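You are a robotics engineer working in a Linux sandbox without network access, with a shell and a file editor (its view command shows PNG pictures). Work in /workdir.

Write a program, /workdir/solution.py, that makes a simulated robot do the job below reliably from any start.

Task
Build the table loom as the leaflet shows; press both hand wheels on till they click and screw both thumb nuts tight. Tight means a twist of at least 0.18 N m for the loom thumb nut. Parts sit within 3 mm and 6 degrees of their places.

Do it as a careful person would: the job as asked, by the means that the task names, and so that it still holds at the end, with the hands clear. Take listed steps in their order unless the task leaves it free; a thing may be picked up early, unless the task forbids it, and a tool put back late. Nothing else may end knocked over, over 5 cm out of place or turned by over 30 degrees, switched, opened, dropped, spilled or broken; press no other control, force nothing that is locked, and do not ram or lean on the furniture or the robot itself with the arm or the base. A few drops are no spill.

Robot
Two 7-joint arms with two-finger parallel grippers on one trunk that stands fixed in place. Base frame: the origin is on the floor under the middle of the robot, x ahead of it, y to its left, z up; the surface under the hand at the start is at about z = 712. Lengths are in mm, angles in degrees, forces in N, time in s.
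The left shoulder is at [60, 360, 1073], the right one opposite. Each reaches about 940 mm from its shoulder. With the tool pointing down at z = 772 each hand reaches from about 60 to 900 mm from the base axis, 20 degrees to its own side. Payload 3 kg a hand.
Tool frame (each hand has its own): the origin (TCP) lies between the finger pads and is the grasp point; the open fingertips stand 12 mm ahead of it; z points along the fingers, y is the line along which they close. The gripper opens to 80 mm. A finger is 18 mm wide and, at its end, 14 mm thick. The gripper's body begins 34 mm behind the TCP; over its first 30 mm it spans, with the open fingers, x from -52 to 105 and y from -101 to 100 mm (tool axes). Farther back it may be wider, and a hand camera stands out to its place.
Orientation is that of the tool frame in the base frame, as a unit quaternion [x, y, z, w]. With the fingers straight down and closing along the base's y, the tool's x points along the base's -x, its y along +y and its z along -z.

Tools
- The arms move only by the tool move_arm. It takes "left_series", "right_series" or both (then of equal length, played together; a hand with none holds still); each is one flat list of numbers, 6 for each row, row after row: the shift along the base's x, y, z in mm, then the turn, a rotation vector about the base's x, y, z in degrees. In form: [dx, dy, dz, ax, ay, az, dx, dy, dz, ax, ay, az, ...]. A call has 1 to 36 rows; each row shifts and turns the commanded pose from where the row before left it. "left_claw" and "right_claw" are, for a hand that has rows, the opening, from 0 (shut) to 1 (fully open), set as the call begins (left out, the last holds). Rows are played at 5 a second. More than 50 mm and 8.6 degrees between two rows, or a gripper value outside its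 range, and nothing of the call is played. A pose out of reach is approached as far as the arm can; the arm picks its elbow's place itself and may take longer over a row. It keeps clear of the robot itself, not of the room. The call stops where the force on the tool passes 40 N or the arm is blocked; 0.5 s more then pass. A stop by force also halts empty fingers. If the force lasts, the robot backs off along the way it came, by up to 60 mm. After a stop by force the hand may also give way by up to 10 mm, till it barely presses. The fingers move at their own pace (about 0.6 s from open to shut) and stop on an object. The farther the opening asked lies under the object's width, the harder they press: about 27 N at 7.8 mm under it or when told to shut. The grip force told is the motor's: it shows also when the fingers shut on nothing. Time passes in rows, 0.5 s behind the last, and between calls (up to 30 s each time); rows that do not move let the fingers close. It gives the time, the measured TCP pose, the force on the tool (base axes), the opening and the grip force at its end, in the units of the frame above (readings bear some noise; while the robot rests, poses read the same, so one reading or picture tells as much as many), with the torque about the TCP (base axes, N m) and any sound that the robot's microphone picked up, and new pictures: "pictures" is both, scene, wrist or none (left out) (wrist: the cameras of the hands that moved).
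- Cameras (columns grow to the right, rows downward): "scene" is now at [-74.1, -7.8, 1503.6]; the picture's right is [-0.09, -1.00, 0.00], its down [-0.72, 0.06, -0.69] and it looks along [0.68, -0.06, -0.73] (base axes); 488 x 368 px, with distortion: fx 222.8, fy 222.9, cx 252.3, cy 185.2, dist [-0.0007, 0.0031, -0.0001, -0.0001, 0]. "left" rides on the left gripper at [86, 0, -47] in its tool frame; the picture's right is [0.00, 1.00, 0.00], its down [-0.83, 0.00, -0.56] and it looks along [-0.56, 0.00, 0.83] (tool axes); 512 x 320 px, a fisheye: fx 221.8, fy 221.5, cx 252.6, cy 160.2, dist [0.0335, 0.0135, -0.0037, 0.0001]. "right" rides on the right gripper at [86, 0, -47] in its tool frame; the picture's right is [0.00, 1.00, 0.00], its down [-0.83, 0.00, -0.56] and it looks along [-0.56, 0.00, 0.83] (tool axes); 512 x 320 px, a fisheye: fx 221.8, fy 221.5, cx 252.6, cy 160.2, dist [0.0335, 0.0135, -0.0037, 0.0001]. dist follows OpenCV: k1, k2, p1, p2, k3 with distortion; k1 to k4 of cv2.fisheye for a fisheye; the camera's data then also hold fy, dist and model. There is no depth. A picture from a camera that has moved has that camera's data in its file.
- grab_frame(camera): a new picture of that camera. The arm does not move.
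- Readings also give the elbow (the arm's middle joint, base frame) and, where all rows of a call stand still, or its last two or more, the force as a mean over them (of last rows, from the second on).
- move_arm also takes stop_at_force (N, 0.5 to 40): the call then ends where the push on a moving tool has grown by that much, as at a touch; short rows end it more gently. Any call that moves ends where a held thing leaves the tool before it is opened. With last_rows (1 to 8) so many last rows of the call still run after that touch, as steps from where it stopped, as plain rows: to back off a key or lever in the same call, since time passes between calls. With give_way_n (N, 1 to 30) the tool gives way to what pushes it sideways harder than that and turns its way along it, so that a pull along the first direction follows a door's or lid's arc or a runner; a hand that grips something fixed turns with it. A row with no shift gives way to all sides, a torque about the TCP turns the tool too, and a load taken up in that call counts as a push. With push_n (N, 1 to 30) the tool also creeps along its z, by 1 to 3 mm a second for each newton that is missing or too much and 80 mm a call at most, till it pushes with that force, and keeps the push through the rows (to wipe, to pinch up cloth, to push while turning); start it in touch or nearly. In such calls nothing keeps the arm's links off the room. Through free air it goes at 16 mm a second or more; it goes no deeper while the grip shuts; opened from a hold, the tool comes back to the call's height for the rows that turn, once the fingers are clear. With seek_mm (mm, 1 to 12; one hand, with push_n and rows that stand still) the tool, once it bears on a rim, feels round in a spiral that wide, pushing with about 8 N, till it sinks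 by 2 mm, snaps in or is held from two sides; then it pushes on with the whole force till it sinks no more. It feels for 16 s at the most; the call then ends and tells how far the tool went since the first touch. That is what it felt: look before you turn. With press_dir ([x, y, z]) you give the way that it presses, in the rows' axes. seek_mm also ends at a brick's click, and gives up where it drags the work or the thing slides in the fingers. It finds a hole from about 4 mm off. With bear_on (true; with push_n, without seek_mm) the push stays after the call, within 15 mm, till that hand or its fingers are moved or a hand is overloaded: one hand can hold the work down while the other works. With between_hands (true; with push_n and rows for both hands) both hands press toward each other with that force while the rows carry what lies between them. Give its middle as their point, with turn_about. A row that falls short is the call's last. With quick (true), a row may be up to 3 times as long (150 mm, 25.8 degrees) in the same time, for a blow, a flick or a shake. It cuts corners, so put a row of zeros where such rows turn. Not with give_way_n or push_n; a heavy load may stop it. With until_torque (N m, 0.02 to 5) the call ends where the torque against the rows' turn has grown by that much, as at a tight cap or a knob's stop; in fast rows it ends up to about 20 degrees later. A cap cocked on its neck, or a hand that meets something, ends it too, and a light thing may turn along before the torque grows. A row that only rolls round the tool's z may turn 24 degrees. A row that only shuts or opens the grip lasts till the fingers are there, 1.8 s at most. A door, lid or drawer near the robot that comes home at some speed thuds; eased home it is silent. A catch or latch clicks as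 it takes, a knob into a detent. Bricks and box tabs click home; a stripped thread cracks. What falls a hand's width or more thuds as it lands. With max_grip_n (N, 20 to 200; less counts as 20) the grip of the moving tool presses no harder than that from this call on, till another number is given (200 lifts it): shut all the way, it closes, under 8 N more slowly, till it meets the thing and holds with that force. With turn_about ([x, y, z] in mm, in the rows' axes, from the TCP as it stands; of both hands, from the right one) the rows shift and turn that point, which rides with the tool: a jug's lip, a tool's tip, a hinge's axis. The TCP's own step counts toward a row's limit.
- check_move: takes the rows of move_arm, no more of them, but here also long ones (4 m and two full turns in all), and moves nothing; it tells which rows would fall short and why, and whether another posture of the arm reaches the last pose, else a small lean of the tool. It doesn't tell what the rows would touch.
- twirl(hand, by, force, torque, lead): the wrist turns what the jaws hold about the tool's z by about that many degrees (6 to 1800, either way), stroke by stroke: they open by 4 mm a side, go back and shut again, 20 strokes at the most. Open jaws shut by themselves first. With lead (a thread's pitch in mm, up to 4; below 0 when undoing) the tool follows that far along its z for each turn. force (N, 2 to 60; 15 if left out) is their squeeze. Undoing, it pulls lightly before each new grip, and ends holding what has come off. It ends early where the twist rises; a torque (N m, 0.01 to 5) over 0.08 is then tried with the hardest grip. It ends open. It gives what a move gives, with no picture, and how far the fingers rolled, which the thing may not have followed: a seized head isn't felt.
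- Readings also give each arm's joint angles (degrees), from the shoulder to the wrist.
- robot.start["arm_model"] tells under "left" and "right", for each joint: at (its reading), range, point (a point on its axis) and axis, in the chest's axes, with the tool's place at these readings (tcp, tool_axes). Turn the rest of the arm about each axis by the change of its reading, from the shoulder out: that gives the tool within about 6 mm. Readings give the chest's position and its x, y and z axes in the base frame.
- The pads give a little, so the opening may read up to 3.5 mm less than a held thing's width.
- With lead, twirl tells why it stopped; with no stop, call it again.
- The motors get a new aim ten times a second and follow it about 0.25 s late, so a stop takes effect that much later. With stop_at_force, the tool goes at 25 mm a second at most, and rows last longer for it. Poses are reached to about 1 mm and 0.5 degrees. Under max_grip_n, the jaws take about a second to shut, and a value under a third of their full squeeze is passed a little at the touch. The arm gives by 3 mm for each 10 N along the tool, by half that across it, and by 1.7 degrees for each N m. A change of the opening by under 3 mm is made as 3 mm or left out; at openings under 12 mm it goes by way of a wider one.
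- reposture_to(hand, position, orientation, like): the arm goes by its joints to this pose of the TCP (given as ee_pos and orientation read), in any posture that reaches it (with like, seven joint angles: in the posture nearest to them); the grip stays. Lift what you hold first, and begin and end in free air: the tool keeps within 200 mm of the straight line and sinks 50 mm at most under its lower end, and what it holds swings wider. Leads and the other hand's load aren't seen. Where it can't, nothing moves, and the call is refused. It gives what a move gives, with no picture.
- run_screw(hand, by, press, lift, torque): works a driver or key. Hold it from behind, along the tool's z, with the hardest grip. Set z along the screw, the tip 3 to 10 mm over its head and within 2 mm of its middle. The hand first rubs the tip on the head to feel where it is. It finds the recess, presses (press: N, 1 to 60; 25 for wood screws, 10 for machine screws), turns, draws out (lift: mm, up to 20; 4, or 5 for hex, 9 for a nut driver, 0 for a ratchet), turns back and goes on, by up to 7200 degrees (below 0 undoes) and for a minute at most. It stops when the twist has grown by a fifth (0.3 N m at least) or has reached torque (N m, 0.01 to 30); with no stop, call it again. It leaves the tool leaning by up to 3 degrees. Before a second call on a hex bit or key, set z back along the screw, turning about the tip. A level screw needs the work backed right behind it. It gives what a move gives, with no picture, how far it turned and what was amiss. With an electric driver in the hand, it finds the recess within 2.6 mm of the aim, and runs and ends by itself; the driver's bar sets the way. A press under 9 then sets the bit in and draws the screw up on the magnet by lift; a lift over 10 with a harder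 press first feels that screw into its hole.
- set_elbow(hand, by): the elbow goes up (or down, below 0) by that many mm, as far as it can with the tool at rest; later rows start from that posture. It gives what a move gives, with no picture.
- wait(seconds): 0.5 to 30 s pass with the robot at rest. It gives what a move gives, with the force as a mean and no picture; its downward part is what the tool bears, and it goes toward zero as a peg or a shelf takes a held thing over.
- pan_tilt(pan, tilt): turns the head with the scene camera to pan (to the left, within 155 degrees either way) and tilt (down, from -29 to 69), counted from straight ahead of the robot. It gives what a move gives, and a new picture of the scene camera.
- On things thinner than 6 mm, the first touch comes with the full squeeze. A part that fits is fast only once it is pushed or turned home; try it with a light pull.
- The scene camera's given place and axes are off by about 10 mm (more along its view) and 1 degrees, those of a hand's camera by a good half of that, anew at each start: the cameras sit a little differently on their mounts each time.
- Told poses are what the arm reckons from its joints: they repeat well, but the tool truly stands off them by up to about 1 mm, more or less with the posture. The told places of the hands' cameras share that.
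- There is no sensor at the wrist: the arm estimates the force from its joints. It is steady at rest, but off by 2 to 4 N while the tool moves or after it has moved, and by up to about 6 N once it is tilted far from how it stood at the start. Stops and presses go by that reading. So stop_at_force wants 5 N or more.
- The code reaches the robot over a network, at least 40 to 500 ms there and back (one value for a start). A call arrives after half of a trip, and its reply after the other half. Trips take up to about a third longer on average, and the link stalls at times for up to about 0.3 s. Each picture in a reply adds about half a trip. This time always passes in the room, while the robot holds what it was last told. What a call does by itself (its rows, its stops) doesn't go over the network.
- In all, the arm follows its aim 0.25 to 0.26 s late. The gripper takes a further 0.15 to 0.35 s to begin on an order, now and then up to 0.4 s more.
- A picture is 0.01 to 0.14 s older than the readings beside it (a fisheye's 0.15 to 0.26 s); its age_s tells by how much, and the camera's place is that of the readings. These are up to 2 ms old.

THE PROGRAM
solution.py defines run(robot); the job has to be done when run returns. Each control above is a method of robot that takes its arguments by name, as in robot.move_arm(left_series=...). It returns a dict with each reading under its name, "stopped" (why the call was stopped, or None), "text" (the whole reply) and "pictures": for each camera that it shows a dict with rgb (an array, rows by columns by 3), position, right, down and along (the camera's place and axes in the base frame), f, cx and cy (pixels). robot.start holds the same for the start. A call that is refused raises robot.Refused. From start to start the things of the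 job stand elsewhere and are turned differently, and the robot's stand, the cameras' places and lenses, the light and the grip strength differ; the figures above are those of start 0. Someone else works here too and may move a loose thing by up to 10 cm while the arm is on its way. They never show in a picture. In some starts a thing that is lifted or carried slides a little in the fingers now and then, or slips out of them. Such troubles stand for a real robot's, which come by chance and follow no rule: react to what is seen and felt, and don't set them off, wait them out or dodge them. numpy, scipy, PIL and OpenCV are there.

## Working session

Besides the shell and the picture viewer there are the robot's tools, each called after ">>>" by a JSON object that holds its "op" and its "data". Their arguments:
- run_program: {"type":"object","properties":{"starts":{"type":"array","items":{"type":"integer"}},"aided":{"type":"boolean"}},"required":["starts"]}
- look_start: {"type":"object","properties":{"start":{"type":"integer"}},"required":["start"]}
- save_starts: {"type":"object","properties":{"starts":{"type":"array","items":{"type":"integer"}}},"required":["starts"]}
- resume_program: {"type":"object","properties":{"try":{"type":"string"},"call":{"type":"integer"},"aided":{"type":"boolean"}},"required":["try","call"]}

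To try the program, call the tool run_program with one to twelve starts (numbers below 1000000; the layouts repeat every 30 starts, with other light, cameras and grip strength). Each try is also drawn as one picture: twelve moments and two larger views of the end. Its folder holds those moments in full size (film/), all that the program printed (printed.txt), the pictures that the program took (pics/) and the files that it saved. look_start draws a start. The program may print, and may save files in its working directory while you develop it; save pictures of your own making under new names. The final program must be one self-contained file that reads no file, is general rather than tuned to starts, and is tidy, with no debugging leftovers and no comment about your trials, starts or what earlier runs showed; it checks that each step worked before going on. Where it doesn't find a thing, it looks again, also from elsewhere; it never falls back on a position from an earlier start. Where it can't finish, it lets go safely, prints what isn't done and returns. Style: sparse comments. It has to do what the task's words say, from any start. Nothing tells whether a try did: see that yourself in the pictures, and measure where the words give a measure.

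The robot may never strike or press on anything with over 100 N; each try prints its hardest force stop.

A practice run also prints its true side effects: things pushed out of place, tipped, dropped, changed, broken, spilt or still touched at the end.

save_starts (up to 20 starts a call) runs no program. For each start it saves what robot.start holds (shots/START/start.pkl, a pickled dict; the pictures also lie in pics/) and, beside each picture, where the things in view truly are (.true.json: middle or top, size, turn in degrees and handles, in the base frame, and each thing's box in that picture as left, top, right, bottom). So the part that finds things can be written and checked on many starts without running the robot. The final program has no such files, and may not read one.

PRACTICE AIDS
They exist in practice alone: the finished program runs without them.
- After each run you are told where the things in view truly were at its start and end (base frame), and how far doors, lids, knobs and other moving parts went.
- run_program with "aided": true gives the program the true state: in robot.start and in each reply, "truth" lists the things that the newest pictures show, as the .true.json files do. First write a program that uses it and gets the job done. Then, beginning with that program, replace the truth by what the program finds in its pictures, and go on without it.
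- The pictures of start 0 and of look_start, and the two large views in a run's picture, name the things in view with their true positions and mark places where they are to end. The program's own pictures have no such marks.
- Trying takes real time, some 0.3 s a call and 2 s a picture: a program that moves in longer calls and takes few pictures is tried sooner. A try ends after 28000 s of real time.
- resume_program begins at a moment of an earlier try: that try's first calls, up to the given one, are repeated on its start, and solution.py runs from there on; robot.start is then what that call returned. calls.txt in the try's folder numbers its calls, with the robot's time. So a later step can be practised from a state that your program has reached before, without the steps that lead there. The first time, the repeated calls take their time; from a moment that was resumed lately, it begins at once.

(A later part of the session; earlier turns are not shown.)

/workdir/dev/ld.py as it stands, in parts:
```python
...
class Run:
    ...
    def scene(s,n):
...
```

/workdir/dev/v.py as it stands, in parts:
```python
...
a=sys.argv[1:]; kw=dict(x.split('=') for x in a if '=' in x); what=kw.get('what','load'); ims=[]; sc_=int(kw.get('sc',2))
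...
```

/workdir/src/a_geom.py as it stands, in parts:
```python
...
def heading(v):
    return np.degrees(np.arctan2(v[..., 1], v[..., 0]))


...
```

```bash
cd /workdir && cat src/i_build.py dev/log.py dev/ld.py dev/v.py; cut -c1-200 dev/am.py
```

```text
# ---------------------------------------------------------------- building

TOUCH = 8.0
TWIST = 0.28
WHEEL_HOME, NUT_HOME = -81.5, 118.5


class Builder(Observer):
    def grasp(self, thing, move):
        """Looks at the thing from just above it, goes down and shuts the fingers on it."""
        arm, scene = move.arm, self.scene
        tips = apply(thing.pose @ move.reach, box(9, move.opening / 2 + 14, (12,)))[:, 2].min()
        above = shift(0, 0, max(35, apply(thing.pose, thing.shape.corners)[:, 2].max() + 16 - tips))
        self.travel(arm, above @ thing.pose @ move.reach, move.opening)
        view = self.look(arm, thing.middle)
        seen, mark = track([view], thing, scene.screens(thing), (1.5, 1.5, 0.4, 0.7, 0.7, 50 / thing.shape.radius))
        if mark < SEEN or norm(seen.middle - thing.middle) > 4:
            thing.sure = False
            raise Trouble(f"the {thing.kind} is not as last seen")
        thing.pose = seen.pose
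        goal = thing.pose @ move.reach
        arm.settle(above @ goal)
        if arm.go(goal, pace=5, stop_at_force=TOUCH) and arm.pose[2, 3] > goal[2, 3] + 3:
            scene.failures.append((arm, goal))
            width = None
        else:
            width = arm.grip(0)
        if width is None or abs(width - move.width) > 3:
            arm.grip(move.opening)
            arm.go(above @ goal, pace=15)
            thing.sure = False
            raise Trouble(f"no grip on the {thing.kind}")
        arm.load, arm.gripped, arm.origin = thing, width, inv(scene.kit) @ thing.pose
        arm.hold = squared(inv(thing.pose) @ arm.pose, move.hold)

    def lift(self, arm, by):
        if arm.go(shift(by) @ arm.aim, pace=5, stop_at_force=25):
            self.check_load(arm)
            raise Trouble(f"the {arm.load.kind} is stuck")
        self.check_load(arm)

    def gauge(self, arm, near):
        """Looks how the load sits between the fingers."""
        view = self.look(arm, near)
        held = arm.load.at(arm.pose @ inv(arm.hold))
        (seen, mark), (slid, rival) = (track([view], held, self.scene.screens(), spread, 800, arm.pose) for spread in
                                       ((1, 0.5, 0.8, 0.5, 2, 0.5), (4, 0.5, 4, 0.5, 8, 0.5)))
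        if max(mark, rival) > SEEN:
            arm.hold = inv((slid if rival > mark + 0.08 else seen).pose) @ arm.pose

    def lower(self, arm, goal, way):
        """Leads the load to its goal by feel; gives how far short of it the load stays."""
        short = np.inf
        for _ in range(4):
            before, short = short, (goal - arm.pose @ inv(arm.hold))[:3, 3] @ way
            if short < 0.5 or short > before - 0.5:
                break
            start = arm.aim
            arm.go(shift((short + 3) * way) @ start, pace=3, stop_at_force=TOUCH)
            self.check_load(arm)
            pushed = step(start, arm.pose)[:3]
            arm.aim = shift(way * (pushed @ way)) @ start
        return short

    def put(self, arm, goal, entry):
        """Brings the load into a pose in the kit's frame, against the direction of `entry`."""
        scene = self.scene
        before = shift(entry) @ goal
        self.travel(arm, shift(0, 0, 20) @ scene.kit @ before @ arm.hold)
        self.gauge(arm, apply(scene.kit, goal[:3, 3]))
        for aside in (0, 0, 1.5, -1.5):
            for _ in range(3):
                arm.settle(scene.kit @ before @ arm.hold)
                self.gauge(arm, apply(scene.kit, goal[:3, 3]))
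                if norm(step(arm.pose, scene.kit @ before @ arm.hold)) < 2:
                    break
            way = -unit(scene.kit[:3, :3] @ entry)
            arm.settle(shift(aside * np.cross(way, arm.aim[:3, 1])) @ scene.kit @ before @ arm.hold)
            start = arm.aim
            if self.lower(arm, scene.kit @ goal, way) < 2:
                return
            arm.go(start, pace=5, stop_at_force=25)
        raise Trouble(f"the {arm.load.kind} does not go in")

    def let_go(self, arm, way):
        thing, arm.load = arm.load, None
        thing.pose, thing.handled = arm.pose @ inv(arm.hold), True
        arm.grip(arm.gripped + RELEASE)
        arm.go(shift(32 * way) @ arm.aim, pace=10, rest=1)

    def check_seat(self, seat, view):
        """Whether the view shows the seat's part in its place."""
        thing, home = seat.part, self.scene.kit @ seat.pose
        home = thing.at(min((home @ T for T in seat.turns), key=lambda T: norm(step(T, thing.pose))))
        spread = np.r_[0.5 + 2 * np.abs(unit(seat.entry)), np.full(3, 40 / thing.shape.radius)]
        seen, mark = track([view], home, self.scene.screens(thing), spread, frame=shift(home.middle) @ turn(rotvec(self.scene.kit)))
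        miss = step(home.pose, seen.pose)
        thing.pose = stepped(home.pose, 0.5 * miss)
        return mark > SEEN and norm(miss[:3]) < 2.5 and norm(miss[3:]) < 5

    def carry(self, thing, seats, aside=False):
        if not thing.sure:
            self.inspect(thing)
        move = self.scene.plan(thing, seats, aside)
        if not move:
            thing.sure = False
            raise Trouble(f"no way to take the {thing.kind}")
        arm, entry = move.arm, move.seat.entry if move.seat else 8 * Z
        self.grasp(thing, move)
        self.lift(arm, 25 * Z)
        self.put(arm, move.goal, entry)
        self.let_go(arm, unit(self.scene.kit[:3, :3] @ entry))
        if move.seat:
            view = self.look(arm, thing.middle)
            move.seat.part = thing
            self.check_seat(move.seat, view)
            move.seat.done = thing.kind not in ("wheel", "nut")
        else:
            thing.pose = self.scene.kit @ move.goal

    def spare(self, kind):
        seated = [s.part for s in self.scene.seats]
        return [t for t in self.scene.parts if t.kind == kind and t not in seated]

    def free_seats(self, kind):
        return [s for s in self.scene.seats if s.kind == kind and not s.part]

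    def clear_way(self):
        """Sets aside the loose things that the rising loom would shut in."""
        scene = self.scene
        for thing in [t for kind in LOOSE for t in self.spare(kind) if not t.handled]:
            x, y, _ = apply(inv(scene.kit), thing.middle)
            if x > -150 and abs(y) < 230:
                if not thing.sure:
                    self.inspect(thing)
                seats = self.free_seats(thing.kind)
                if x > 0 and scene.pickups(thing)[0].min() > 5:
                    self.slide_heddles(thing)
                if scene.pickups(thing, seats[0])[0].min() > scene.pickups(thing)[0].min() + 1.5:
                    self.carry(thing, seats, aside=True)

    def slide_heddles(self, thing):
        """Draws the heddles forward in their holder, if that opens the way to the thing."""
        scene = self.scene
        heddles = self.spare("blue heddle") + self.spare("yellow heddle")
        rests = [t.pose for t in heddles]
        for t in heddles:
            t.pose = t.pose @ shift(-30 - apply(inv(scene.kit), t.middle)[0], 0, 0)
        cost, lane = scene.pickups(thing)[0].min(), Boxes.join([t.boxes for t in heddles])
        for t, pose in zip(heddles, rests):
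            t.pose = pose
        blockers = [t for kind in LOOSE for t in self.spare(kind) if t.boxes.gaps(lane).min() < 6]
        if cost >= scene.pickups(thing)[0].min() - 1 or any(np.isinf(scene.pickups(t)[0].min()) for t in blockers):
            return
        for t in blockers:
            self.carry(t, self.free_seats(t.kind), aside=True)
        for t in heddles:
            move = scene.plan(t, self.free_seats(t.kind))
            by = -30 - apply(inv(scene.kit), t.middle)[0]
            if move and by < -5:
                self.grasp(t, move)
                arm, start = move.arm, shift(0, 0, 2) @ move.arm.aim
                arm.go(start, shift(by * scene.kit[:3, 0]) @ start, pace=4, stop_at_force=TOUCH)
                arm.go(shift(0, 0, -5) @ arm.aim, pace=2, stop_at_force=6)
                self.let_go(arm, Z)

    def press(self, seat):
        """Pushes a wheel along its stub till it clicks, while the other hand holds the loom."""
        scene, clicks = self.scene, self.link.clicks
        for holder, hold, presser, touch in scene.press_postures(seat.part)[:1]:
            way = scene.kit[:3, 0]
            self.travel(holder, shift(0, 0, 60) @ hold, 30)
            holder.settle(shift(0, 0, 45) @ hold)
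            if holder.go(hold, pace=5, stop_at_force=TOUCH) or abs(holder.grip(0) - 12) > 2:
                scene.failures.append((holder, hold))
                raise Trouble("no hold on the loom")
            holder.go(shift(0, 0, -4) @ hold, pace=1)
            self.travel(presser, shift(-22 * way) @ touch, 0, alone=False)
            presser.settle(shift(-6 * way) @ touch)
            rest, start = presser.force, presser.aim
            for _ in range(40):
                miss = step(presser.pose, touch)[:3]
                if self.link.clicks > clicks or (rest - presser.force) @ way > 33 or miss @ way < -12:
                    break
                if presser.go(shift(1.2 * way + 0.4 * (miss - way * (miss @ way))) @ presser.aim):
                    break
            presser.go(shift(-10 * way) @ start, pace=4)
            presser.settle(shift(-22 * way) @ touch, 2)
            holder.go(hold, pace=1)
            holder.grip(30)
            holder.go(shift(0, 0, 60) @ hold, pace=15)
            self.travel(presser, presser.home, alone=False)
            scene.failures.append((presser, touch))
        if self.link.clicks == clicks:
            raise Trouble("the wheel does not click")
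        seat.pose[0, 3], seat.done = WHEEL_HOME, True

    def tighten(self, seat):
        scene, nut = self.scene, seat.part
        poses = np.array([scene.kit @ tool((*seat.pose[:2, 3], NUT_HOME + 10), yaw) for yaw in range(-180, 180, 15)])
        cost = scene.strain(poses, 38.0, scene.obstacles(nut))
        cost += [np.abs(arm.chain.split(poses)[2] + 45) / 90 for arm in self.arms]
        k, j = np.unravel_index(cost.argmin(), cost.shape)
        arm, place = self.arms[k], inv(scene.kit) @ poses[j]
        self.travel(arm, shift(0, 0, 35) @ poses[j], 38)
        self.check_seat(seat, self.look(arm, nut.middle))
        place[:2, 3] = apply(inv(scene.kit), nut.middle)[:2]
        arm.settle(shift(0, 0, 20) @ scene.kit @ place)
        if arm.go(scene.kit @ place, pace=4, stop_at_force=TOUCH):
            raise Trouble("the fingers don't get around the nut")
        for _ in range(9):
            stopped = self.link.call("twirl", hand=arm.name, by=540, force=15, torque=TWIST, lead=1.0)["stopped"]
            arm.settle(shift(step(arm.pose, scene.kit @ place)[:3]) @ arm.pose)
            if stopped:
                break
        arm.go(shift(0, 0, 35) @ arm.aim, pace=10, rest=1)
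        if "torque" not in (stopped or ""):
            raise Trouble("the nut does not get tight")
        seat.pose[2, 3] = NUT_HOME
        self.check_seat(seat, self.look(arm, nut.middle))
        seat.done = True

    def advance(self, seat):
        scene = self.scene
        while scene.lost:
            thing = scene.lost.pop()
            self.search(thing.kind, thing)
        if seat.part:
            return self.press(seat) if seat.kind == "wheel" else self.tighten(seat)
        if seat.kind == "side":
            self.clear_way()
        if not self.spare(seat.kind):
            self.search(seat.kind)
        thing = max(self.spare(seat.kind), key=lambda t: apply(inv(scene.kit), t.middle)[1])
        self.carry(thing, self.free_seats(seat.kind) if seat.kind == "key" else [seat])

    def free_hands(self):
        """Puts back whatever a hand still holds, and lifts the hands clear."""
        for arm in self.arms:
            if arm.load:
                self.put(arm, arm.origin, 25 * Z)
                self.let_go(arm, Z)

    def build(self):
        self.survey()
        for seat in self.scene.seats:
            for _ in range(16 if seat.kind == "key" else 7):
                try:
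                    if not seat.done:
                        self.free_hands()
                        self.advance(seat)
                except Trouble as trouble:
                    print(f"{seat}: {trouble}")
            if not seat.done:
                break
        for arm in self.arms:
            self.travel(arm, arm.home, alone=False)


def run(robot):
    builder = Builder(robot)
    try:
        builder.build()
    except Trouble as trouble:
        print(trouble)
    undone = [str(seat) for seat in builder.scene.seats if not seat.done]
    print("Not done: " + ", ".join(undone) if undone else "The loom is built.")

# ================================================================ dev harness
import pickle, time, traceback
np.set_printoptions(precision=1,suppress=True,linewidth=200,sign=' ')
class D: n=0; truth={}; now=[]; snaps=[]; B=None; depth=0; f=None; quiet=0; states={}
def log(*a):
    if D.f is None: D.f=open('log.txt','w')
    D.f.write('%4d %6.1f '%(D.n,D.B.link.state['time'] if D.B else 0)+' '*D.depth+' '.join(str(x) for x in a)+'\n'); D.f.flush()
def f1(v): return '['+' '.join('%.1f'%x for x in np.ravel(v))+']'
def kitp(p): return f1(apply(inv(D.B.scene.kit),p))
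def terr(th):
    nm={'wheel':'hand wheel'}.get(th.kind,th.kind)
    T=[t for t in D.now if nm in t['name']]
    if not T: return ''
    t=min(T,key=lambda t:norm(t['centre']-th.middle))
    return 'TRUE err'+f1(th.middle-t['centre'])+' yaw %.1f/%d tilt %.1f/%d'%(heading(th.pose[:3,0])%180,t['yaw']%180,angle(th.pose[:3,2],Z),t['tilt'])
_call=Link.call
def call(self,control,**k):
    D.n+=1
    r=_call(self,control,**k)
    if control=='grab_frame': D.now=r.get('truth') or []
    extra=[l for l in r.get('text','').split('\n') if l and not l.startswith(('time','left_','right_','chest','head','left joint','right joint','stops so far','picture','truth'))]
    if control!='grab_frame':
        h=k.get('hand') or ('left' if 'left_series' in k else 'right')
        if extra or 'stop_at_force' in k or D.verbose:
            log('.',control,h[0],f1(r[h+'_ee_pos']),'F',f1(r[h+'_wrist_force']),'w',r[h+'_width'],' | '.join(extra).replace("the force on the tool changed by as much as was asked; the commanded pose now lies on the row's line, as far along as the tool got",'touch')[:260])
    return r
Link.call=call; D.verbose=False
def state():
    B=D.B; s=B.scene
    return dict(kit=s.kit,parts=[(t.kind,t.pose,t.sure,t.handled) for t in s.parts],room=[(t.kind,t.pose,t.shape.pieces) for t in s.room],
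        seats=[(s.parts.index(x.part) if x.part else None,x.done,x.pose.copy()) for x in s.seats],lost=[(t.kind,t.pose) for t in s.lost],
        arms=[(a.offset,a.cast,s.parts.index(a.load) if a.load else None,a.hold,a.pose,a.width) for a in B.arms])
def restore(B,S):
    s=B.scene; s.move_kit(S['kit']@inv(s.kit)); s.parts=[]
    for k,p,su,h in S['parts']: t=Thing(k,np.array(p)); t.sure=su; t.handled=h; s.parts.append(t)
    s.room=[Thing(k,p,Shape(pc,500 if k=='table' else 50)) for k,p,pc in S['room']]; s.lost=[Thing(*x) for x in S['lost']]
    for x,(i,d,p) in zip(s.seats,S['seats']): x.part=None if i is None else s.parts[i]; x.done=d; x.pose=p
    for a,(o,c,l,h,_,w) in zip(B.arms,S['arms']): a.offset=o; a.cast=c; a.load=None if l is None else s.parts[l]; a.hold=h; a.gripped=w
_snap=Arm.snap
def snap(self):
    v=_snap(self); v.n=D.n; D.snaps.append(dict(n=D.n,arm=self.name,truth=D.now,state=state())); return v
Arm.snap=snap
def show(x):
    if isinstance(x,Thing): return x.kind+kitp(x.middle)
    if isinstance(x,Arm): return x.name
    if isinstance(x,Move): return 'move'
    if isinstance(x,View): return 'v%d'%x.n
    if isinstance(x,np.ndarray): return f1(x[:3,3]) if x.shape==(4,4) else f1(x)
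    if isinstance(x,list): return '('+','.join(show(y) for y in x[:4])+')'
    if isinstance(x,float): return '%.2f'%x
    return str(x)
def wrap(cls,name,before=True,after=None,verbose=False):
    f=getattr(cls,name,None)
    if f is None: return
    def g(self,*a,**k):
        if before: log(name,*[show(x) for x in a],*(['%s=%s'%(q,show(x)) for q,x in k.items()]))
        D.depth+=1; v=D.verbose; D.verbose=v or verbose
        try: r=f(self,*a,**k)
        finally: D.depth-=1; D.verbose=v
        if after: log(name,'->',after(self,r,*a))
        return r
    setattr(cls,name,g)
def descr(sc,m,th,*a):
    if not m: return 'NONE'
    A=th.pose@m.reach; B=sc.kit@m.goal@m.hold; c=m.arm.chain
    return '%s c%.1f w%d o%d pick(l%d y%d m%d) put(l%d y%d m%d) hold%s %s'%(m.arm.name[0],m.cost,m.width,m.opening,leaning(A),c.split(A)[1],c.solve([A])[1][0],leaning(B),c.split(B)[1],c.solve([B])[1][0],f1(m.hold[:3,3]),m.seat or ('stage',m.goal[:3,3].round().tolist(),round(angle(m.goal[:3,2],Z))))
for n in 'survey search grasp put let_go slide_heddles tighten carry review'.split(): wrap(Builder,n)
wrap(Builder,'press',verbose=True)
wrap(Builder,'inspect',after=lambda s,r,t,*a:show(t)+' up'+f1(t.pose[2,:3])+terr(t))
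wrap(Builder,'lower',False,lambda s,r,*a:show(r))
wrap(Builder,'check_seat',False,lambda s,r,*a:str(r)+('' if r else ' !!'))
wrap(Builder,'discover',False,lambda s,r,k,*a:' '.join(show(t) for t in s.scene.parts if t.kind==k))
wrap(Scene,'plan',False,descr)
_adv=Builder.advance
def advance(self,seat):
    log('=====',seat,'cpu %.0f'%time.process_time()); D.states[D.n]=state()
    if STOP and STOP in str(seat): raise KeyboardInterrupt
    return _adv(self,seat)
Builder.advance=advance
_tr=Trouble.__init__
def tinit(self,*a): _tr(self,*a); log('!! TROUBLE',*a)
Trouble.__init__=tinit
_track=track
def track(views,thing,others,spread,tries=400,frame=None):
    r=_track(views,thing,others,spread,tries,frame)
    if not D.quiet:
        F=shift(thing.middle) if frame is None else frame
        log('track',thing.kind,show(views),'mark %.2f'%r[1],f1(step(np.eye(4),inv(F)@r[0].pose@inv(thing.pose)@F)),terr(r[0]))
    return r
_ident=identify
def identify(kind,spot,views,*a,**k):
    D.quiet+=1
    try: r=_ident(kind,spot,views,*a,**k)
    finally: D.quiet-=1
    if r: log('identify',show(views),show(r[0][1]),'mark %.2f rival %.2f'%(r[0][0],max([m for m,t in r if not alike(t,r[0][1])],default=0)),'up',f1(r[0][1].pose[2,:3]))
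    return r
_mk=Scene.move_kit
def move_kit(self,move):
    K=self.kit; _mk(self,move)
    if D.B: log('kit',f1(self.kit[:3,3]),'yaw %.2f'%heading(self.kit[:3,0]),'by',f1(step(K,self.kit)[:3]))
Scene.move_kit=move_kit
_init=Builder.__init__
def init(self,robot):
    if RESUME: robot.start.setdefault('arm_model',AM)
    _init(self,robot); D.B=self
    if RESUME:
        import base64
        D.n,S=pickle.loads(base64.b64decode(RESUME)); restore(self,S); self.survey=lambda:None
Builder.__init__=init
_run=run
def run(robot):
    try: _run(robot)
    except KeyboardInterrupt: pass
    except Exception: log(traceback.format_exc()); print(traceback.format_exc()[-600:])
    finally:
        log('END cpu %.0f'%time.process_time()); pickle.dump((D.snaps,D.states),open('snaps.pkl','wb'))
import os,glob,pickle,time,sys; os.chdir('/workdir')
for f in sorted(glob.glob('src/*.py'))+['dev/am.py']: exec(compile(open(f).read(),f,'exec'))
np.set_printoptions(precision=2,suppress=True,linewidth=170)
def save(n,im): cv2.imwrite(n,np.ascontiguousarray(im[...,::-1]))
def tile(ims,cols):
    w=max(i.shape[1] for i in ims);h=max(i.shape[0] for i in ims); r=(len(ims)+cols-1)//cols
    o=np.zeros((h*r,w*cols,3),np.uint8)
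    for k,i in enumerate(ims): o[(k//cols)*h:(k//cols)*h+i.shape[0],(k%cols)*w:(k%cols)*w+i.shape[1]]=i
    return o
def spose(s):
    st=s['state']; n=s['cam']; T=shift(st[n+'_ee_pos']); T[:3,:3]=Rotation.from_quat(st[n+'_orientation']).as_matrix(); return T
def mkview(s,offset=np.eye(4),cast=np.zeros(3)): return View(s,offset,cast,fingers(spose(s),s['state'][s['cam']+'_width']))
def draw(v,things,others=(),sc=2,gamma=.75,most=4000):
    im=cv2.resize((255*(v.image/255.)**gamma).astype(np.uint8),None,fx=sc,fy=sc,interpolation=cv2.INTER_CUBIC)
    if things:
        e=Edges(v,things,others,most)
        for u,r in zip((e.pixel+.5)*sc,e.rim):
            if sc>2: cv2.circle(im,(int(u[0]),int(u[1])),1,(0,255,0) if r else (255,0,255),-1)
            else: im[int(u[1]),int(u[0])]=(0,255,0) if r else (255,0,255)
    return im
def crop(v,things,others=(),sc=4,r=45,c=None):
    im=draw(v,things,others,sc); u=(v.project(things[0].middle if c is None else c)+.5)*sc
    return cv2.getRectSubPix(im,(2*r*sc,2*r*sc),(round(float(u[0]))-.5,round(float(u[1]))-.5))[::-1,::-1]
I=np.eye(4)
def kitthings(K): return [t.at(K@t.pose) for t in [Thing('mat',I,MAT),Thing('base',I,BASE)]+[Thing('holder',I,h) for h in HOLDERS]+[Thing(k,T) for k,T in NESTS]]
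def survey14(n):
    d=f'runs/014_start{n}'; cal=pickle.load(open('dev/cal14.pkl','rb')); S=pickle.load(open(d+'/shots.pkl','rb')); V=[]
    for h in('left','right'):
        v=[mkview(s,cal[d,h][0]) for s in S if s['cam']==h]; c=colour_cast(v)
        for x in v: x.cast=c
        V+=v
    tr=list({(t['name'],tuple(t['centre'])):t for s in S[1:] for t in s['truth']}.values())
    return V,stepped(cal[d,'left'][1],step(cal[d,'left'][1],cal[d,'right'][1])/2),tr
N14=(0,1,2,3,4,5,9,13,15,18,20,25)
class FakeRobot:
    def __init__(s,n): s.start=pickle.load(open(f'shots/{n}/start.pkl','rb'))
def mkarms(n=0):
    L=Link(FakeRobot(n)); return [Arm(L,'left'),Arm(L,'right')]
def desc(m,th,sc):
    if not m: return 'NONE'
    A=th.pose@m.reach; B=sc.kit@m.goal@m.hold; c=m.arm.chain
    return '%s c%.1f w%d o%d pick(l%d y%d m%d) put(l%d y%d m%d) hold%s %s'%(m.arm.name[0],m.cost,m.width,m.opening,leaning(A),c.split(A)[1],c.solve([A])[1][0],leaning(B),c.split(B)[1],c.solve([B])[1][0],m.hold[:3,3].round(),m.seat or ('stage',m.goal[:3,3].round().tolist(),round(angle(m.goal[:3,2],Z))))
import json
class Run:
    def __init__(s,d):
        s.d='runs/'+d; s.S={x['n']:x for x in pickle.load(open(s.d+'/snaps.pkl','rb'))[0]}; s.start=int(d.split('start')[1])
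        P=sorted(glob.glob(s.d+'/pics/*.png'),key=lambda f:int(os.path.basename(f).split('_')[0])); P=[p for p in P if 'scene' not in p and not os.path.basename(p).startswith('000')]
        s.P=dict(zip(sorted(s.S),P[len(P)-len(s.S):]))
    def view(s,n):
        x=s.S[n]; p=json.load(open(s.P[n][:-3]+'json')); p['rgb']=cv2.imread(s.P[n])[...,::-1]
        o,c,l,h,T,w=x['state']['arms'][x['arm']=='right']; v=View(p,o,c,fingers(T,w)); v.n=n; v.tool=T; v.width=w; v.arm=x['arm']; return v
    def scene(s,n):
        S=s.S[n]['state']; sc=Scene(S['kit'],mkarms(s.start%30)); sc.parts=[]
        for k,p,su,h in S['parts']: t=Thing(k,p); t.sure=su; t.handled=h; sc.parts.append(t)
        sc.room=[Thing(k,p,Shape(pc,500 if k=='table' else 50)) for k,p,pc in S['room']]
        for x,(i,d,p) in zip(sc.seats,S['seats']): x.part=None if i is None else sc.parts[i]; x.done=d; x.pose=p
        for a,(o,c,l,h,T,w) in zip(sc.arms,S['arms']):
            a.offset=o; a.cast=c; a.load=None if l is None else sc.parts[l]; a.hold=h; a.aim=T
            if a.load: a.load.pose=T@inv(h)
        sc.arm=sc.arms[s.S[n]['arm']=='right']; return sc
def truekit(n): return shift(715,-110-{4:100,13:100,21:100,23:50}.get(n%30,0),732)
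# python3 dev/v.py run n.. [load|all|none|kind] [sc=2] [r=..]
exec(open('/workdir/dev/ld.py').read())
a=sys.argv[1:]; kw=dict(x.split('=') for x in a if '=' in x); what=kw.get('what','load'); ims=[]; sc_=int(kw.get('sc',2))
for x in a:
    if 'start' in x: R=Run(x)
    elif x.isdigit():
        n=int(x); v=R.view(n); sc=R.scene(n)
        T=[sc.arm.load] if what=='load' else [] if what=='none' else sc.screens()+[sc.mat]+[sc.arm.load]*bool(sc.arm.load) if what=='all' else sorted([t for t in sc.parts if t.kind==what],key=lambda t:angle(t.middle-v.eye,v.pose[:3,2]))
        O=[t for t in sc.screens() if t not in T]
        ims.append(crop(v,T,O,sc_,int(kw['r'])) if 'r' in kw else draw(v,T,O,sc_)[::-1,::-1])
save('tmp/a.png',tile(ims,int(kw.get('cols',2))))
AM={'left': {'at': [12.68, 0.67, 5.46, 127.46, -0.08, 51.87, 18.15], 'range': [[-164.0, 164.0], [-99.0, 99.0], [-164.0, 164.0], [6.0, 174.0], [-164.0, 164.0], [-33.0, 179.0], [-209.0, 119.0]], 'point'
```

```bash
cd /workdir && ls runs/015_start22 runs/015_start22/film | head -40; ls start0/pics; grep -c . runs/015_start22/log.txt; tail -3 runs/015_start22/calls.txt | cut -c1-200
```

```text
runs/015_start22:
calls.txt
film
film.png
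log.txt
pics
printed.txt
snaps.pkl
solution.py

runs/015_start22/film:
00_0s.png
01_26s.png
02_87s.png
03_118s.png
04_168s.png
05_215s.png
06_301s.png
07_375s.png
08_520s.png
09_641s.png
10_831s.png
11_904s.png
000_left.json
000_left.png
000_right.json
000_right.png
000_scene.json
000_scene.png
518
560 898.5 s move_arm
561 898.8 s grab_frame
562 903.4 s move_arm
```

View /workdir/start0/pics/000_scene.png

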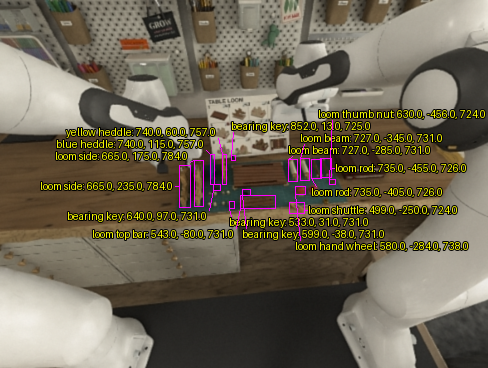

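View /workdir/runs/015_start22/film.png

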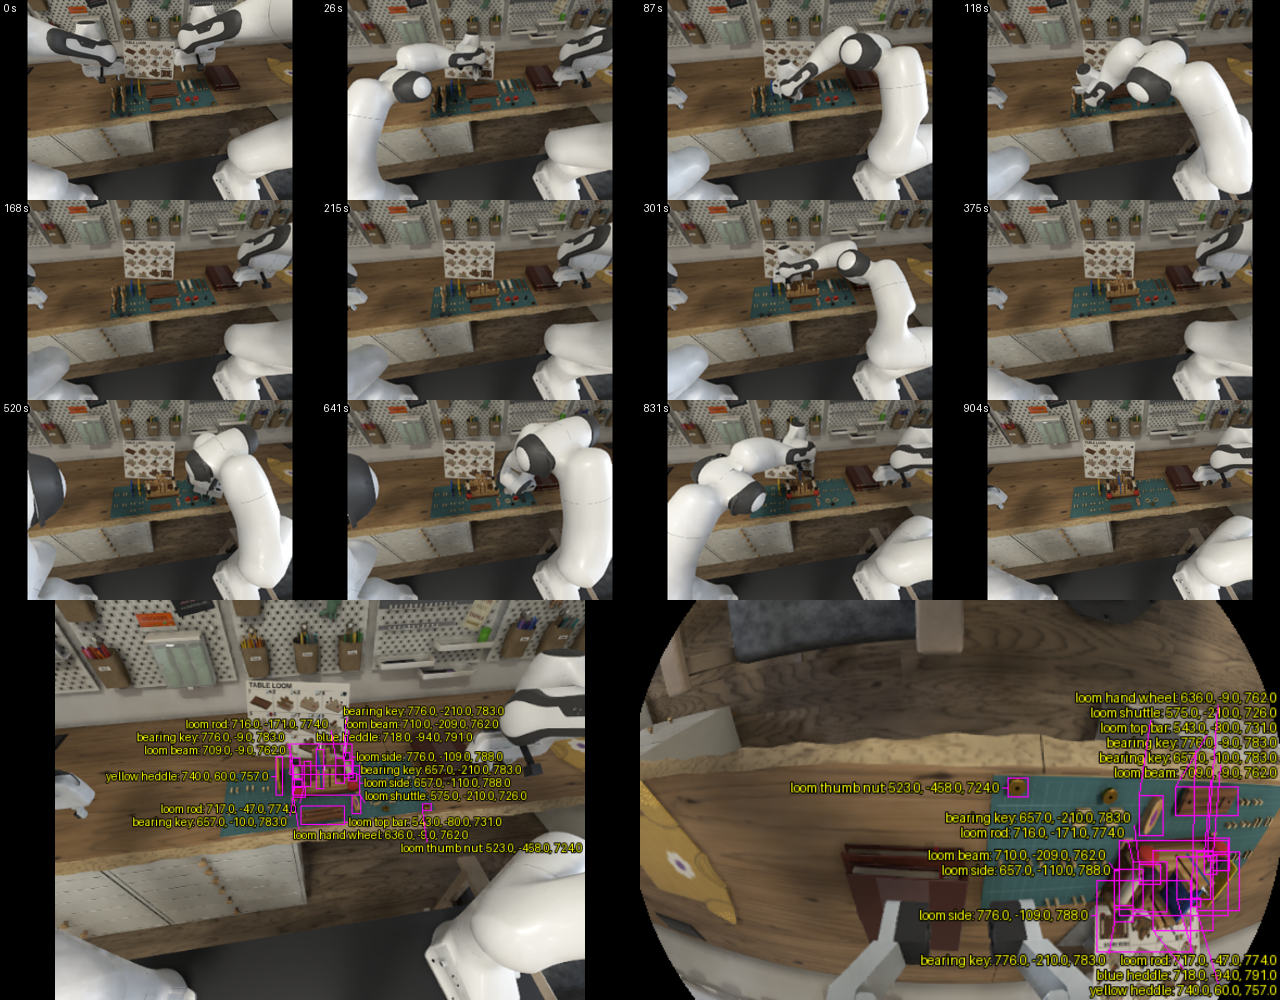

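```bash
cd /workdir && ls tmp | head -80; grep -n "=====" runs/015_start22/log.txt | cut -c1-80
```

```text
a.png
b.png
c.png
col.pkl
o1.txt
o2.txt
29:  34   66.3 ===== near side cpu 22
90: 107  207.9 ===== far side cpu 35
112: 135  256.0 ===== left beam cpu 38
117: 136  258.1 ===== left beam cpu 38
149: 181  317.6 ===== right beam cpu 40
170: 206  355.9 ===== far left key cpu 41
198: 237  409.0 ===== far left key cpu 44
226: 268  458.2 ===== far left key cpu 47
250: 301  506.6 ===== far left key cpu 49
271: 326  543.3 ===== left wheel cpu 51
292: 354  581.3 ===== left wheel cpu 52
329: 389  632.4 ===== right wheel cpu 52
350: 416  667.5 ===== right wheel cpu 53
389: 453  725.0 ===== left rod cpu 54
410: 480  765.0 ===== right rod cpu 55
432: 509  806.7 ===== blue heddle cpu 56
454: 535  851.6 ===== yellow heddle cpu 57
458: 535  851.6 ===== yellow heddle cpu 58
468: 541  861.6 ===== yellow heddle cpu 59
478: 545  868.9 ===== yellow heddle cpu 60
488: 549  876.3 ===== yellow heddle cpu 61
498: 553  883.7 ===== yellow heddle cpu 63
508: 557  891.1 ===== yellow heddle cpu 64
```

```bash
cd /workdir && ./L 015_start22 326 389 "kit \["; grep -n "=====" runs/015_start12/log.txt | grep wheel | cut -c1-60 | head -4
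```

```text
326 track key (v326) mark 1.58 [0.4 -0.1 -1.6 -0.7 0.9 0] TRUE err[-0.2 -0.9 0.3] yaw 90.0/90 tilt 1.1/0
326 check_seat -> True
326 ===== left wheel cpu 51
326 carry wheel[-134.9 -173.8 6.0] (left wheel)
326 plan -> r c4.1 w39 o46 pick(l0 y0 m44) put(l29 y0 m24) hold[0 0 8.0] left wheel
326 grasp wheel[-134.9 -173.8 6.0] move
330 track wheel (v330) mark 1.57 [0.3 0.2 -0.1 0 -0.1 2.6] TRUE err[1.4 1.5 2.0] yaw 2.9/90 tilt 0.3/90
335 . r [581.5 -282.7 747.0] F [-0.6 -0.1 2.5] w 45.5 
337 . r [580.7 -282.5 772.2] F [-0.4 -0.2 0.3] w 38.6 
337 put right [-83.0 100.0 30.0] [-17.0 0 0]
341 track wheel (v341) mark 1.21 [-0.8 0.4 -1.6 -0.1 0.9 0] TRUE err[2.1 1.8 1.2] yaw 179.7/88 tilt 30.0/90
341 track wheel (v341) mark 1.23 [-4.9 0.4 5.6 0 -9.2 -0.1] TRUE err[7.6 -1.7 -5.0] yaw 4.9/88 tilt 31.1/90
346 track wheel (v346) mark 1.23 [0.4 -0.1 -0.4 0 -0.1 0] TRUE err[1.6 1.3 2.0] yaw 0/88 tilt 30.2/91
346 track wheel (v346) mark 1.24 [0.7 -0.1 -0.6 0 -0.5 0.1] TRUE err[1.3 1.4 2.2] yaw 0.2/88 tilt 30.2/91
351 . r [633.7 -6.7 769.2] F [-0.8 0.3 1.9] w 38.6 
351 lower -> -2.62
351 let_go right [-1.0 0 0]
354 track wheel (v354) mark 1.60 [0.5 -0.4 0.4 -0.3 0.8 0.2] TRUE err[-0.6 2.6 2.7] yaw 0.2/89 tilt 30.2/91
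354 check_seat -> True
354 ===== left wheel cpu 52
354 press left wheel
355 . r [601.9 -6.4 859.6] F [-0.5 -0.8 2.0] w 45.5 
356 . r [774.8 -108.5 886.5] F [-0.3 -0.5 1.7] w 29.7 
357 . r [774.5 -108.2 872.5] F [-1.2 -1.2 2.2] w 29.7 
358 . r [775.9 -107.5 871.3] F [-0.3 0.1 1.2] w 29.7 
359 . r [774.4 -108.7 872.7] F [-1.2 0.5 1.2] w 29.7 
360 . r [774.5 -107.3 871.0] F [-1.6 -1.3 0.5] w 29.7 
361 . r [775.9 -108.5 827.1] F [-0.8 -0.5 0] w 29.7 
362 . r [775.8 -108.6 827.0] F [-1.2 -0.3 0.2] w 12.0 
363 . r [775.9 -108.6 827.0] F [-2.9 -0.8 7.4] w 12.0 
364 . l [585.0 -18.3 773.4] F [-1.2 -0.1 0.1] w 0 
365 . l [602.3 -16.6 775.4] F [-1.2 0 -1.4] w 0 
366 . l [603.5 -16.3 775.8] F [-0.6 0.5 -1.1] w 0 
367 . l [605.2 -16.8 775.0] F [-0.2 0.7 -0.6] w 0 
368 . l [606.5 -16.0 775.2] F [-0.1 -0.2 -0.6] w 0 
369 . l [607.7 -16.7 775.6] F [-0.3 0.3 -1.0] w 0 
370 . l [608.5 -17.1 775.6] F [-0.2 -0.1 -0.7] w 0 
371 . l [609.5 -17.0 775.9] F [-0.4 0.1 -0.7] w 0 
372 . l [610.6 -16.9 775.8] F [-2.8 -0.3 1.0] w 0 
373 . l [611.5 -16.8 775.9] F [-5.3 0.8 0.3] w 0 
374 . l [612.0 -16.9 775.8] F [-6.2 0.8 2.6] w 0 
375 . l [612.5 -16.8 775.6] F [-8.5 -0.1 3.6] w 0 
376 . l [612.9 -16.8 775.5] F [-10.0 0.1 4.2] w 0 
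377 . l [613.5 -16.8 775.7] F [-12.0 0.6 4.4] w 0 
378 . l [614.2 -16.9 775.6] F [-14.3 1.2 4.6] w 0 
379 . l [614.7 -16.9 775.4] F [-15.3 1.4 3.7] w 0 
380 . l [615.6 -17.3 775.3] F [-16.8 1.6 3.4] w 0 
381 . l [615.7 -17.3 775.2] F [-18.3 0.9 3.8] w 0 
382 . l [616.0 -17.4 775.2] F [-20.8 1.7 4.4] w 0 
383 . l [616.9 -17.4 775.3] F [-22.1 1.2 4.3] w 0 heard: snap
384 . l [592.8 -15.9 775.9] F [0 -1.0 0.8] w 0 
385 . l [586.1 -17.0 775.2] F [0.5 -0.3 0.1] w 0 
386 . r [776.4 -109.1 827.1] F [0.6 0 1.7] w 12.0 
387 . r [776.4 -109.1 827.0] F [0.5 0.1 1.1] w 29.9 
388 . r [775.1 -108.6 886.5] F [-1.3 0.6 0.3] w 29.9 
389 . l [418.7 540.5 1000.4] F [-0.6 -1.2 1.3] w 0 
389 ===== right wheel cpu 52
389 carry wheel[-134.6 -234.2 5.8] (right wheel)
389 plan -> r c1.9 w39 o55 pick(l15 y1 m25) put(l21 y-1 m32) hold[-1.3 0 4.8] right wheel
389 grasp wheel[-134.6 -234.2 5.8] move
254: 306  523.7 ===== left wheel cpu 56
275: 331  560.4 ===== left wheel cpu 57
315: 369  616.4 ===== right wheel cpu 58
336: 396  652.1 ===== right wheel cpu 58
```

```bash
cd /workdir && ./L 015_start12 306 331 "kit \["; ./L 015_start12 369 404 "kit \["
```

```text
306 track key (v306) mark 1.22 [-0.5 0 -1.3 -0.3 0.3 -1.1] TRUE err[0.6 -2.2 -0.3] yaw 89.2/90 tilt 0.5/0
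306 check_seat -> True
306 ===== left wheel cpu 56
306 carry wheel[-134.4 -174.2 6.0] (left wheel)
306 plan -> r c4.3 w39 o46 pick(l0 y0 m44) put(l29 y0 m24) hold[0 0 8.0] left wheel
306 grasp wheel[-134.4 -174.2 6.0] move
310 track wheel (v310) mark 1.48 [-1.3 0.2 0.2 0.1 0.1 -1.6] TRUE err[0.6 -1.5 1.0] yaw 178.6/90 tilt 0.6/90
312 . r [581.3 -286.0 746.0] F [-0.5 0.8 0.3] w 45.8 
314 . r [580.4 -285.8 771.4] F [-2.1 1.1 -2.9] w 39.0 
314 put right [-83.0 100.0 30.0] [-17.0 0 0]
318 track wheel (v318) mark 1.40 [-1.4 -0.6 -0.2 0 1.2 0] TRUE err[1.8 0 1.5] yaw 179.4/90 tilt 30.0/90
318 track wheel (v318) mark 1.41 [-1.8 -0.5 0 0 1.7 -0.1] TRUE err[2.1 0 1.3] yaw 179.2/90 tilt 30.0/90
323 track wheel (v323) mark 1.54 [-0.1 -0.1 0 0 0.7 0.1] TRUE err[2.0 0 1.5] yaw 179.6/89 tilt 30.2/91
323 track wheel (v323) mark 1.54 [-0.1 -0.1 0.1 0 0.7 0.1] TRUE err[2.1 0 1.4] yaw 179.5/89 tilt 30.2/91
328 . r [634.4 -6.2 769.8] F [-5.1 1.7 -0.8] w 39.0 
328 lower -> -3.69
328 let_go right [-1.0 0 0]
331 track wheel (v331) mark 1.65 [2.2 -0.1 -0.6 -0.1 -0.7 -1.7] TRUE err[1.3 -0.1 1.6] yaw 178.6/90 tilt 30.0/90
331 check_seat -> True
331 ===== left wheel cpu 57
331 press left wheel
369 . l [419.3 539.0 998.8] F [2.2 0.2 -0.4] w 0 
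369 ===== right wheel cpu 58
369 carry wheel[-135.3 -234.1 6.0] (right wheel)
369 plan -> r c1.9 w39 o55 pick(l14 y0 m26) put(l21 y-1 m32) hold[-1.3 0 4.8] right wheel
369 grasp wheel[-135.3 -234.1 6.0] move
372 track wheel (v372) mark 1.50 [0.5 0.7 -0.1 0 0 -3.5] TRUE err[-54.7 -335.1 -23.0] yaw 176.9/90 tilt 0.2/90
377 . r [581.2 -343.4 743.8] F [-1.4 -0.4 0.8] w 55.0 
379 . r [581.0 -343.6 769.7] F [-2.9 1.4 -1.1] w 39.5 
379 put right [-83.0 -100.0 30.0] [-17.0 0 0]
383 track wheel (v383) mark 1.80 [-1.9 -0.3 1.4 0.1 1.5 0.3] TRUE err[-18.7 -200.9 20.9] yaw 0.2/90 tilt 14.7/90
383 track wheel (v383) mark 1.85 [-2.6 -0.1 1.8 0.1 4.2 0.2] TRUE err[-18.1 -200.7 20.8] yaw 0.9/90 tilt 15.3/90
388 track wheel (v388) mark 1.93 [0.1 -0.1 -0.1 0.1 0.2 0.1] TRUE err[-21.8 -202.7 2.3] yaw 0.1/90 tilt 14.7/90
388 track wheel (v388) mark 1.93 [0.1 0 -0.3 0 0.9 0.1] TRUE err[-21.9 -202.7 2.4] yaw 0.3/90 tilt 14.7/90
393 . r [629.9 -213.1 769.2] F [-3.6 -0.5 0.6] w 39.5 touch
393 lower -> -0.54
393 let_go right [-1.0 0 0]
396 track wheel (v396) mark 0.24 [0 0.2 -0.1 -0.1 0.1 -0.5] TRUE err[-4.0 -203.0 1.5] yaw 179.6/90 tilt 15.0/91
396 check_seat -> False !!
396 ===== right wheel cpu 58
396 press right wheel
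397 . r [598.2 -212.9 859.5] F [-1.2 0.4 1.2] w 46.6 
398 . r [776.0 -111.8 885.8] F [-0.6 1.5 0.3] w 30.6 
399 . r [775.7 -112.9 872.2] F [-1.6 1.3 1.7] w 30.6 
400 . r [776.2 -111.8 870.8] F [-0.8 0.2 0.4] w 30.6 
401 . r [776.2 -111.7 872.1] F [-3.3 -0.5 -1.1] w 30.6 
402 . r [776.0 -113.0 871.8] F [-0.1 0.8 0] w 30.6 
403 . r [776.4 -112.5 866.8] F [-0.9 1.2 1.8] w 30.6 touch
403 !! TROUBLE no hold on the loom
403 ===== right wheel cpu 59
403 press right wheel
404 . r [775.9 -113.3 896.7] F [-0.1 0.1 -0.8] w 30.6 
```

```bash
cd /workdir && export OMP_NUM_THREADS=1 OPENBLAS_NUM_THREADS=1 && python3 dev/v.py 015_start12 323 388 331 396 what=all sc=2 cols=2 && python3 -c "
import cv2; a=cv2.imread('tmp/a.png'); cv2.imwrite('tmp/a.png',cv2.resize(a,None,fx=.8,fy=.8,interpolation=cv2.INTER_AREA))"
```

```text
(no output)
```

View /workdir/tmp/a.png

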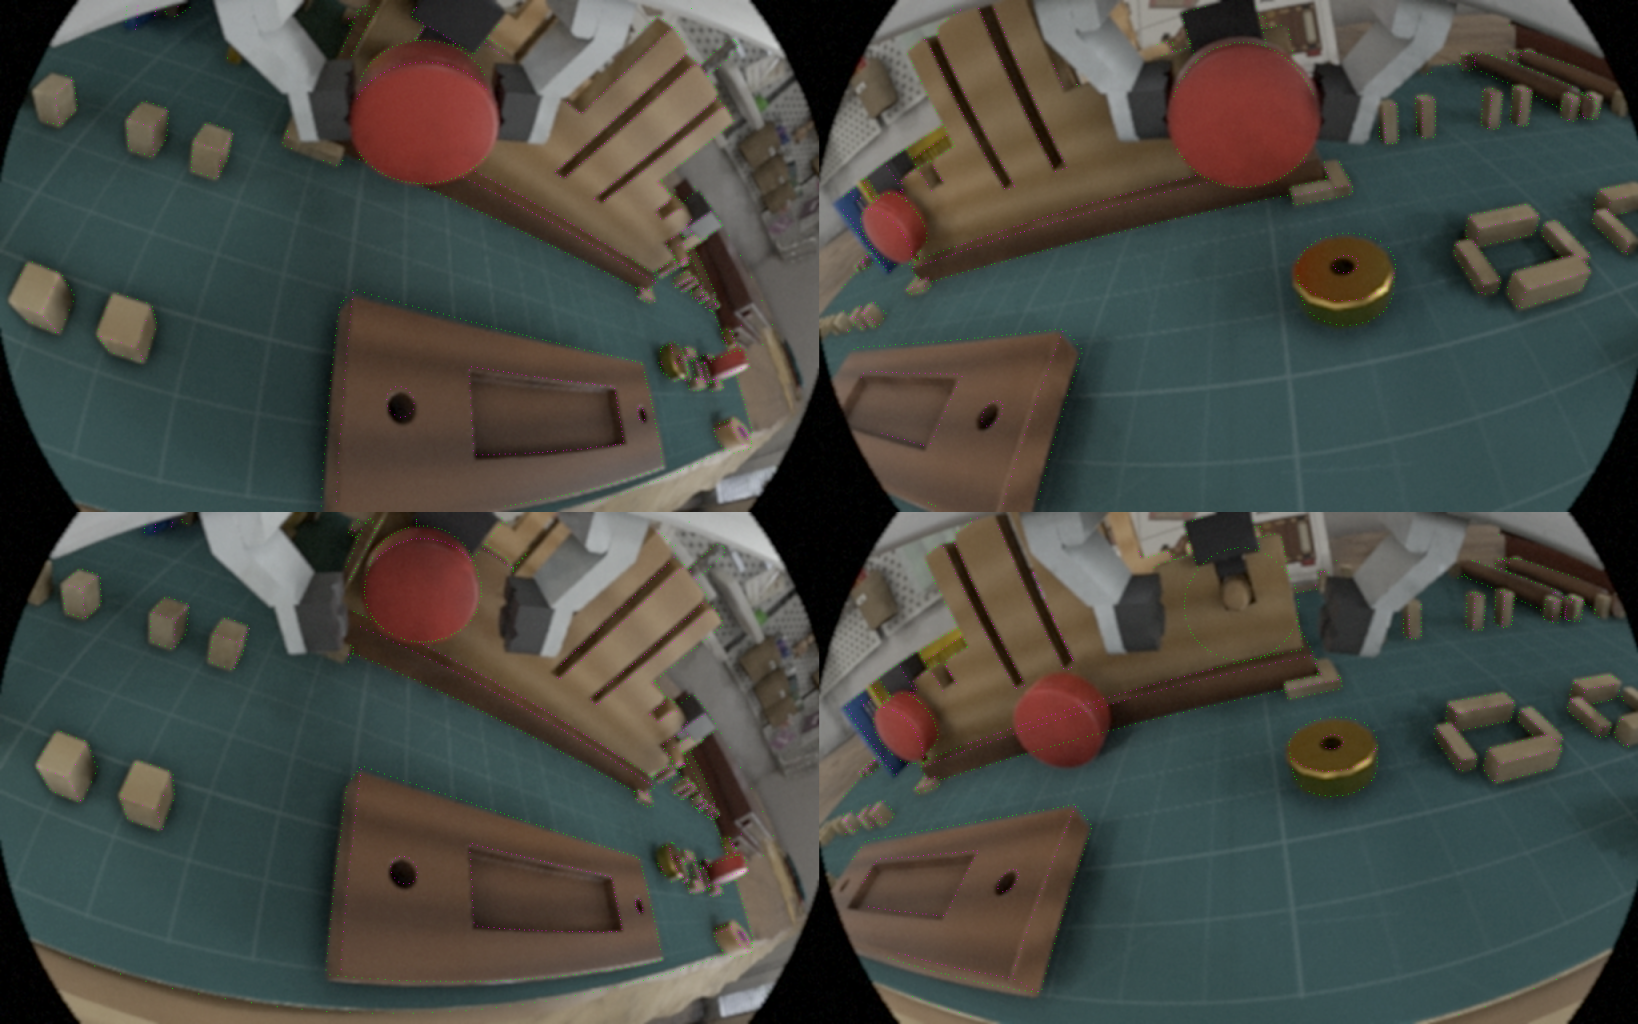

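```bash
cd /workdir && export OMP_NUM_THREADS=1 OPENBLAS_NUM_THREADS=1 && cat > /tmp/q.py <<'E'
exec(open('/workdir/dev/ld.py').read())
R=Run('015_start12')
for n in (323,331,383,388,396):
    sc=R.scene(n); print(n,'kit',sc.kit[:3,3],heading(sc.kit[:3,0]).round(2), 'load',sc.arm.load.middle if sc.arm.load else None)
    for t in R.S[n]['truth']:
        if any(k in t['name'] for k in('beam','wheel','side','key')): print('   ',t['name'],t['centre'],t['yaw'],t['tilt'])
print(R.S[396]['truth'][0])
E
python3 /tmp/q.py; ./L 015_start12 380 396 | grep kit
```

```text
323 kit [ 715.16 -110.07  733.84] 0.15 load [615.07 -10.88 764.42]
    loom side [655.0, -111.0, 788.0] -90.0 0
    loom side [775.0, -110.0, 788.0] 90.0 0
    loom beam [707.0, -10.0, 762.0] -89.0 90
    loom beam [708.0, -210.0, 762.0] -90.0 90
    bearing key [655.0, -10.0, 783.0] -89.0 0
    bearing key [655.0, -211.0, 783.0] -90.0 0
    bearing key [774.0, -9.0, 783.0] 90.0 0
    bearing key [775.0, -209.0, 783.0] -90.0 0
    loom hand wheel [613.0, -11.0, 763.0] -91.0 91
331 kit [ 714.79 -110.3   734.32] 0.14 load None
    loom side [655.0, -110.0, 788.0] -90.0 0
    loom side [775.0, -110.0, 788.0] 90.0 0
    loom beam [708.0, -10.0, 762.0] -90.0 90
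    loom beam [708.0, -209.0, 762.0] -90.0 90
    bearing key [655.0, -10.0, 783.0] -89.0 0
    bearing key [655.0, -211.0, 783.0] -90.0 0
    bearing key [774.0, -9.0, 783.0] 90.0 0
    bearing key [775.0, -209.0, 783.0] -90.0 0
    loom hand wheel [633.0, -10.0, 762.0] -90.0 90
383 kit [ 716.24 -110.11  733.3 ] 0.22 load [ 616.28 -209.87  783.92]
    loom side [656.0, -110.0, 788.0] -90.0 0
    loom side [776.0, -110.0, 788.0] 90.0 0
    loom beam [710.0, -9.0, 762.0] -90.0 90
    loom beam [709.0, -209.0, 762.0] -90.0 90
    bearing key [657.0, -10.0, 783.0] -89.0 0
    bearing key [656.0, -210.0, 783.0] -90.0 0
    bearing key [776.0, -9.0, 783.0] 90.0 0
    bearing key [776.0, -210.0, 783.0] -90.0 0
    loom hand wheel [637.0, -9.0, 762.0] -90.0 90
388 kit [ 715.67 -111.42  733.37] -0.02 load [ 615.39 -211.57  764.24]
    loom side [656.0, -110.0, 788.0] -90.0 0
    loom side [776.0, -110.0, 788.0] 90.0 0
    loom beam [710.0, -9.0, 762.0] -90.0 90
    loom beam [709.0, -209.0, 762.0] -90.0 90
    bearing key [657.0, -10.0, 783.0] -89.0 0
    bearing key [656.0, -210.0, 783.0] -90.0 0
    bearing key [776.0, -9.0, 783.0] 90.0 0
    bearing key [776.0, -210.0, 783.0] -90.0 0
    loom hand wheel [637.0, -9.0, 762.0] -90.0 90
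396 kit [ 715.71 -111.49  733.55] -0.15 load None
    loom side [657.0, -110.0, 788.0] -90.0 0
    loom side [784.0, -110.0, 789.0] 90.0 7
    loom beam [710.0, -9.0, 763.0] -90.0 91
    loom beam [714.0, -209.0, 763.0] -90.0 91
    bearing key [657.0, -10.0, 783.0] -89.0 0
    bearing key [657.0, -210.0, 783.0] -90.0 0
    bearing key [783.0, -9.0, 783.0] 90.0 7
    bearing key [784.0, -209.0, 783.0] -90.0 7
    loom hand wheel [637.0, -9.0, 762.0] -90.0 91
{'name': 'loom side', 'centre': [657.0, -110.0, 788.0], 'size': [244.0, 12.0, 133.0], 'yaw': -90.0, 'tilt': 0, 'foot_top_z': [722.0, 855.0]}
383 kit [715.7 -111.4 733.4] yaw 02 by [-0.6 -1.3 0.1]
388 kit [715.7 -111.5 733.6] yaw -0.15 by [0 -0.1 0.2]
396 kit [716.0 -112.1 733.6] yaw 02 by [0.3 -0.6 0.1]
```

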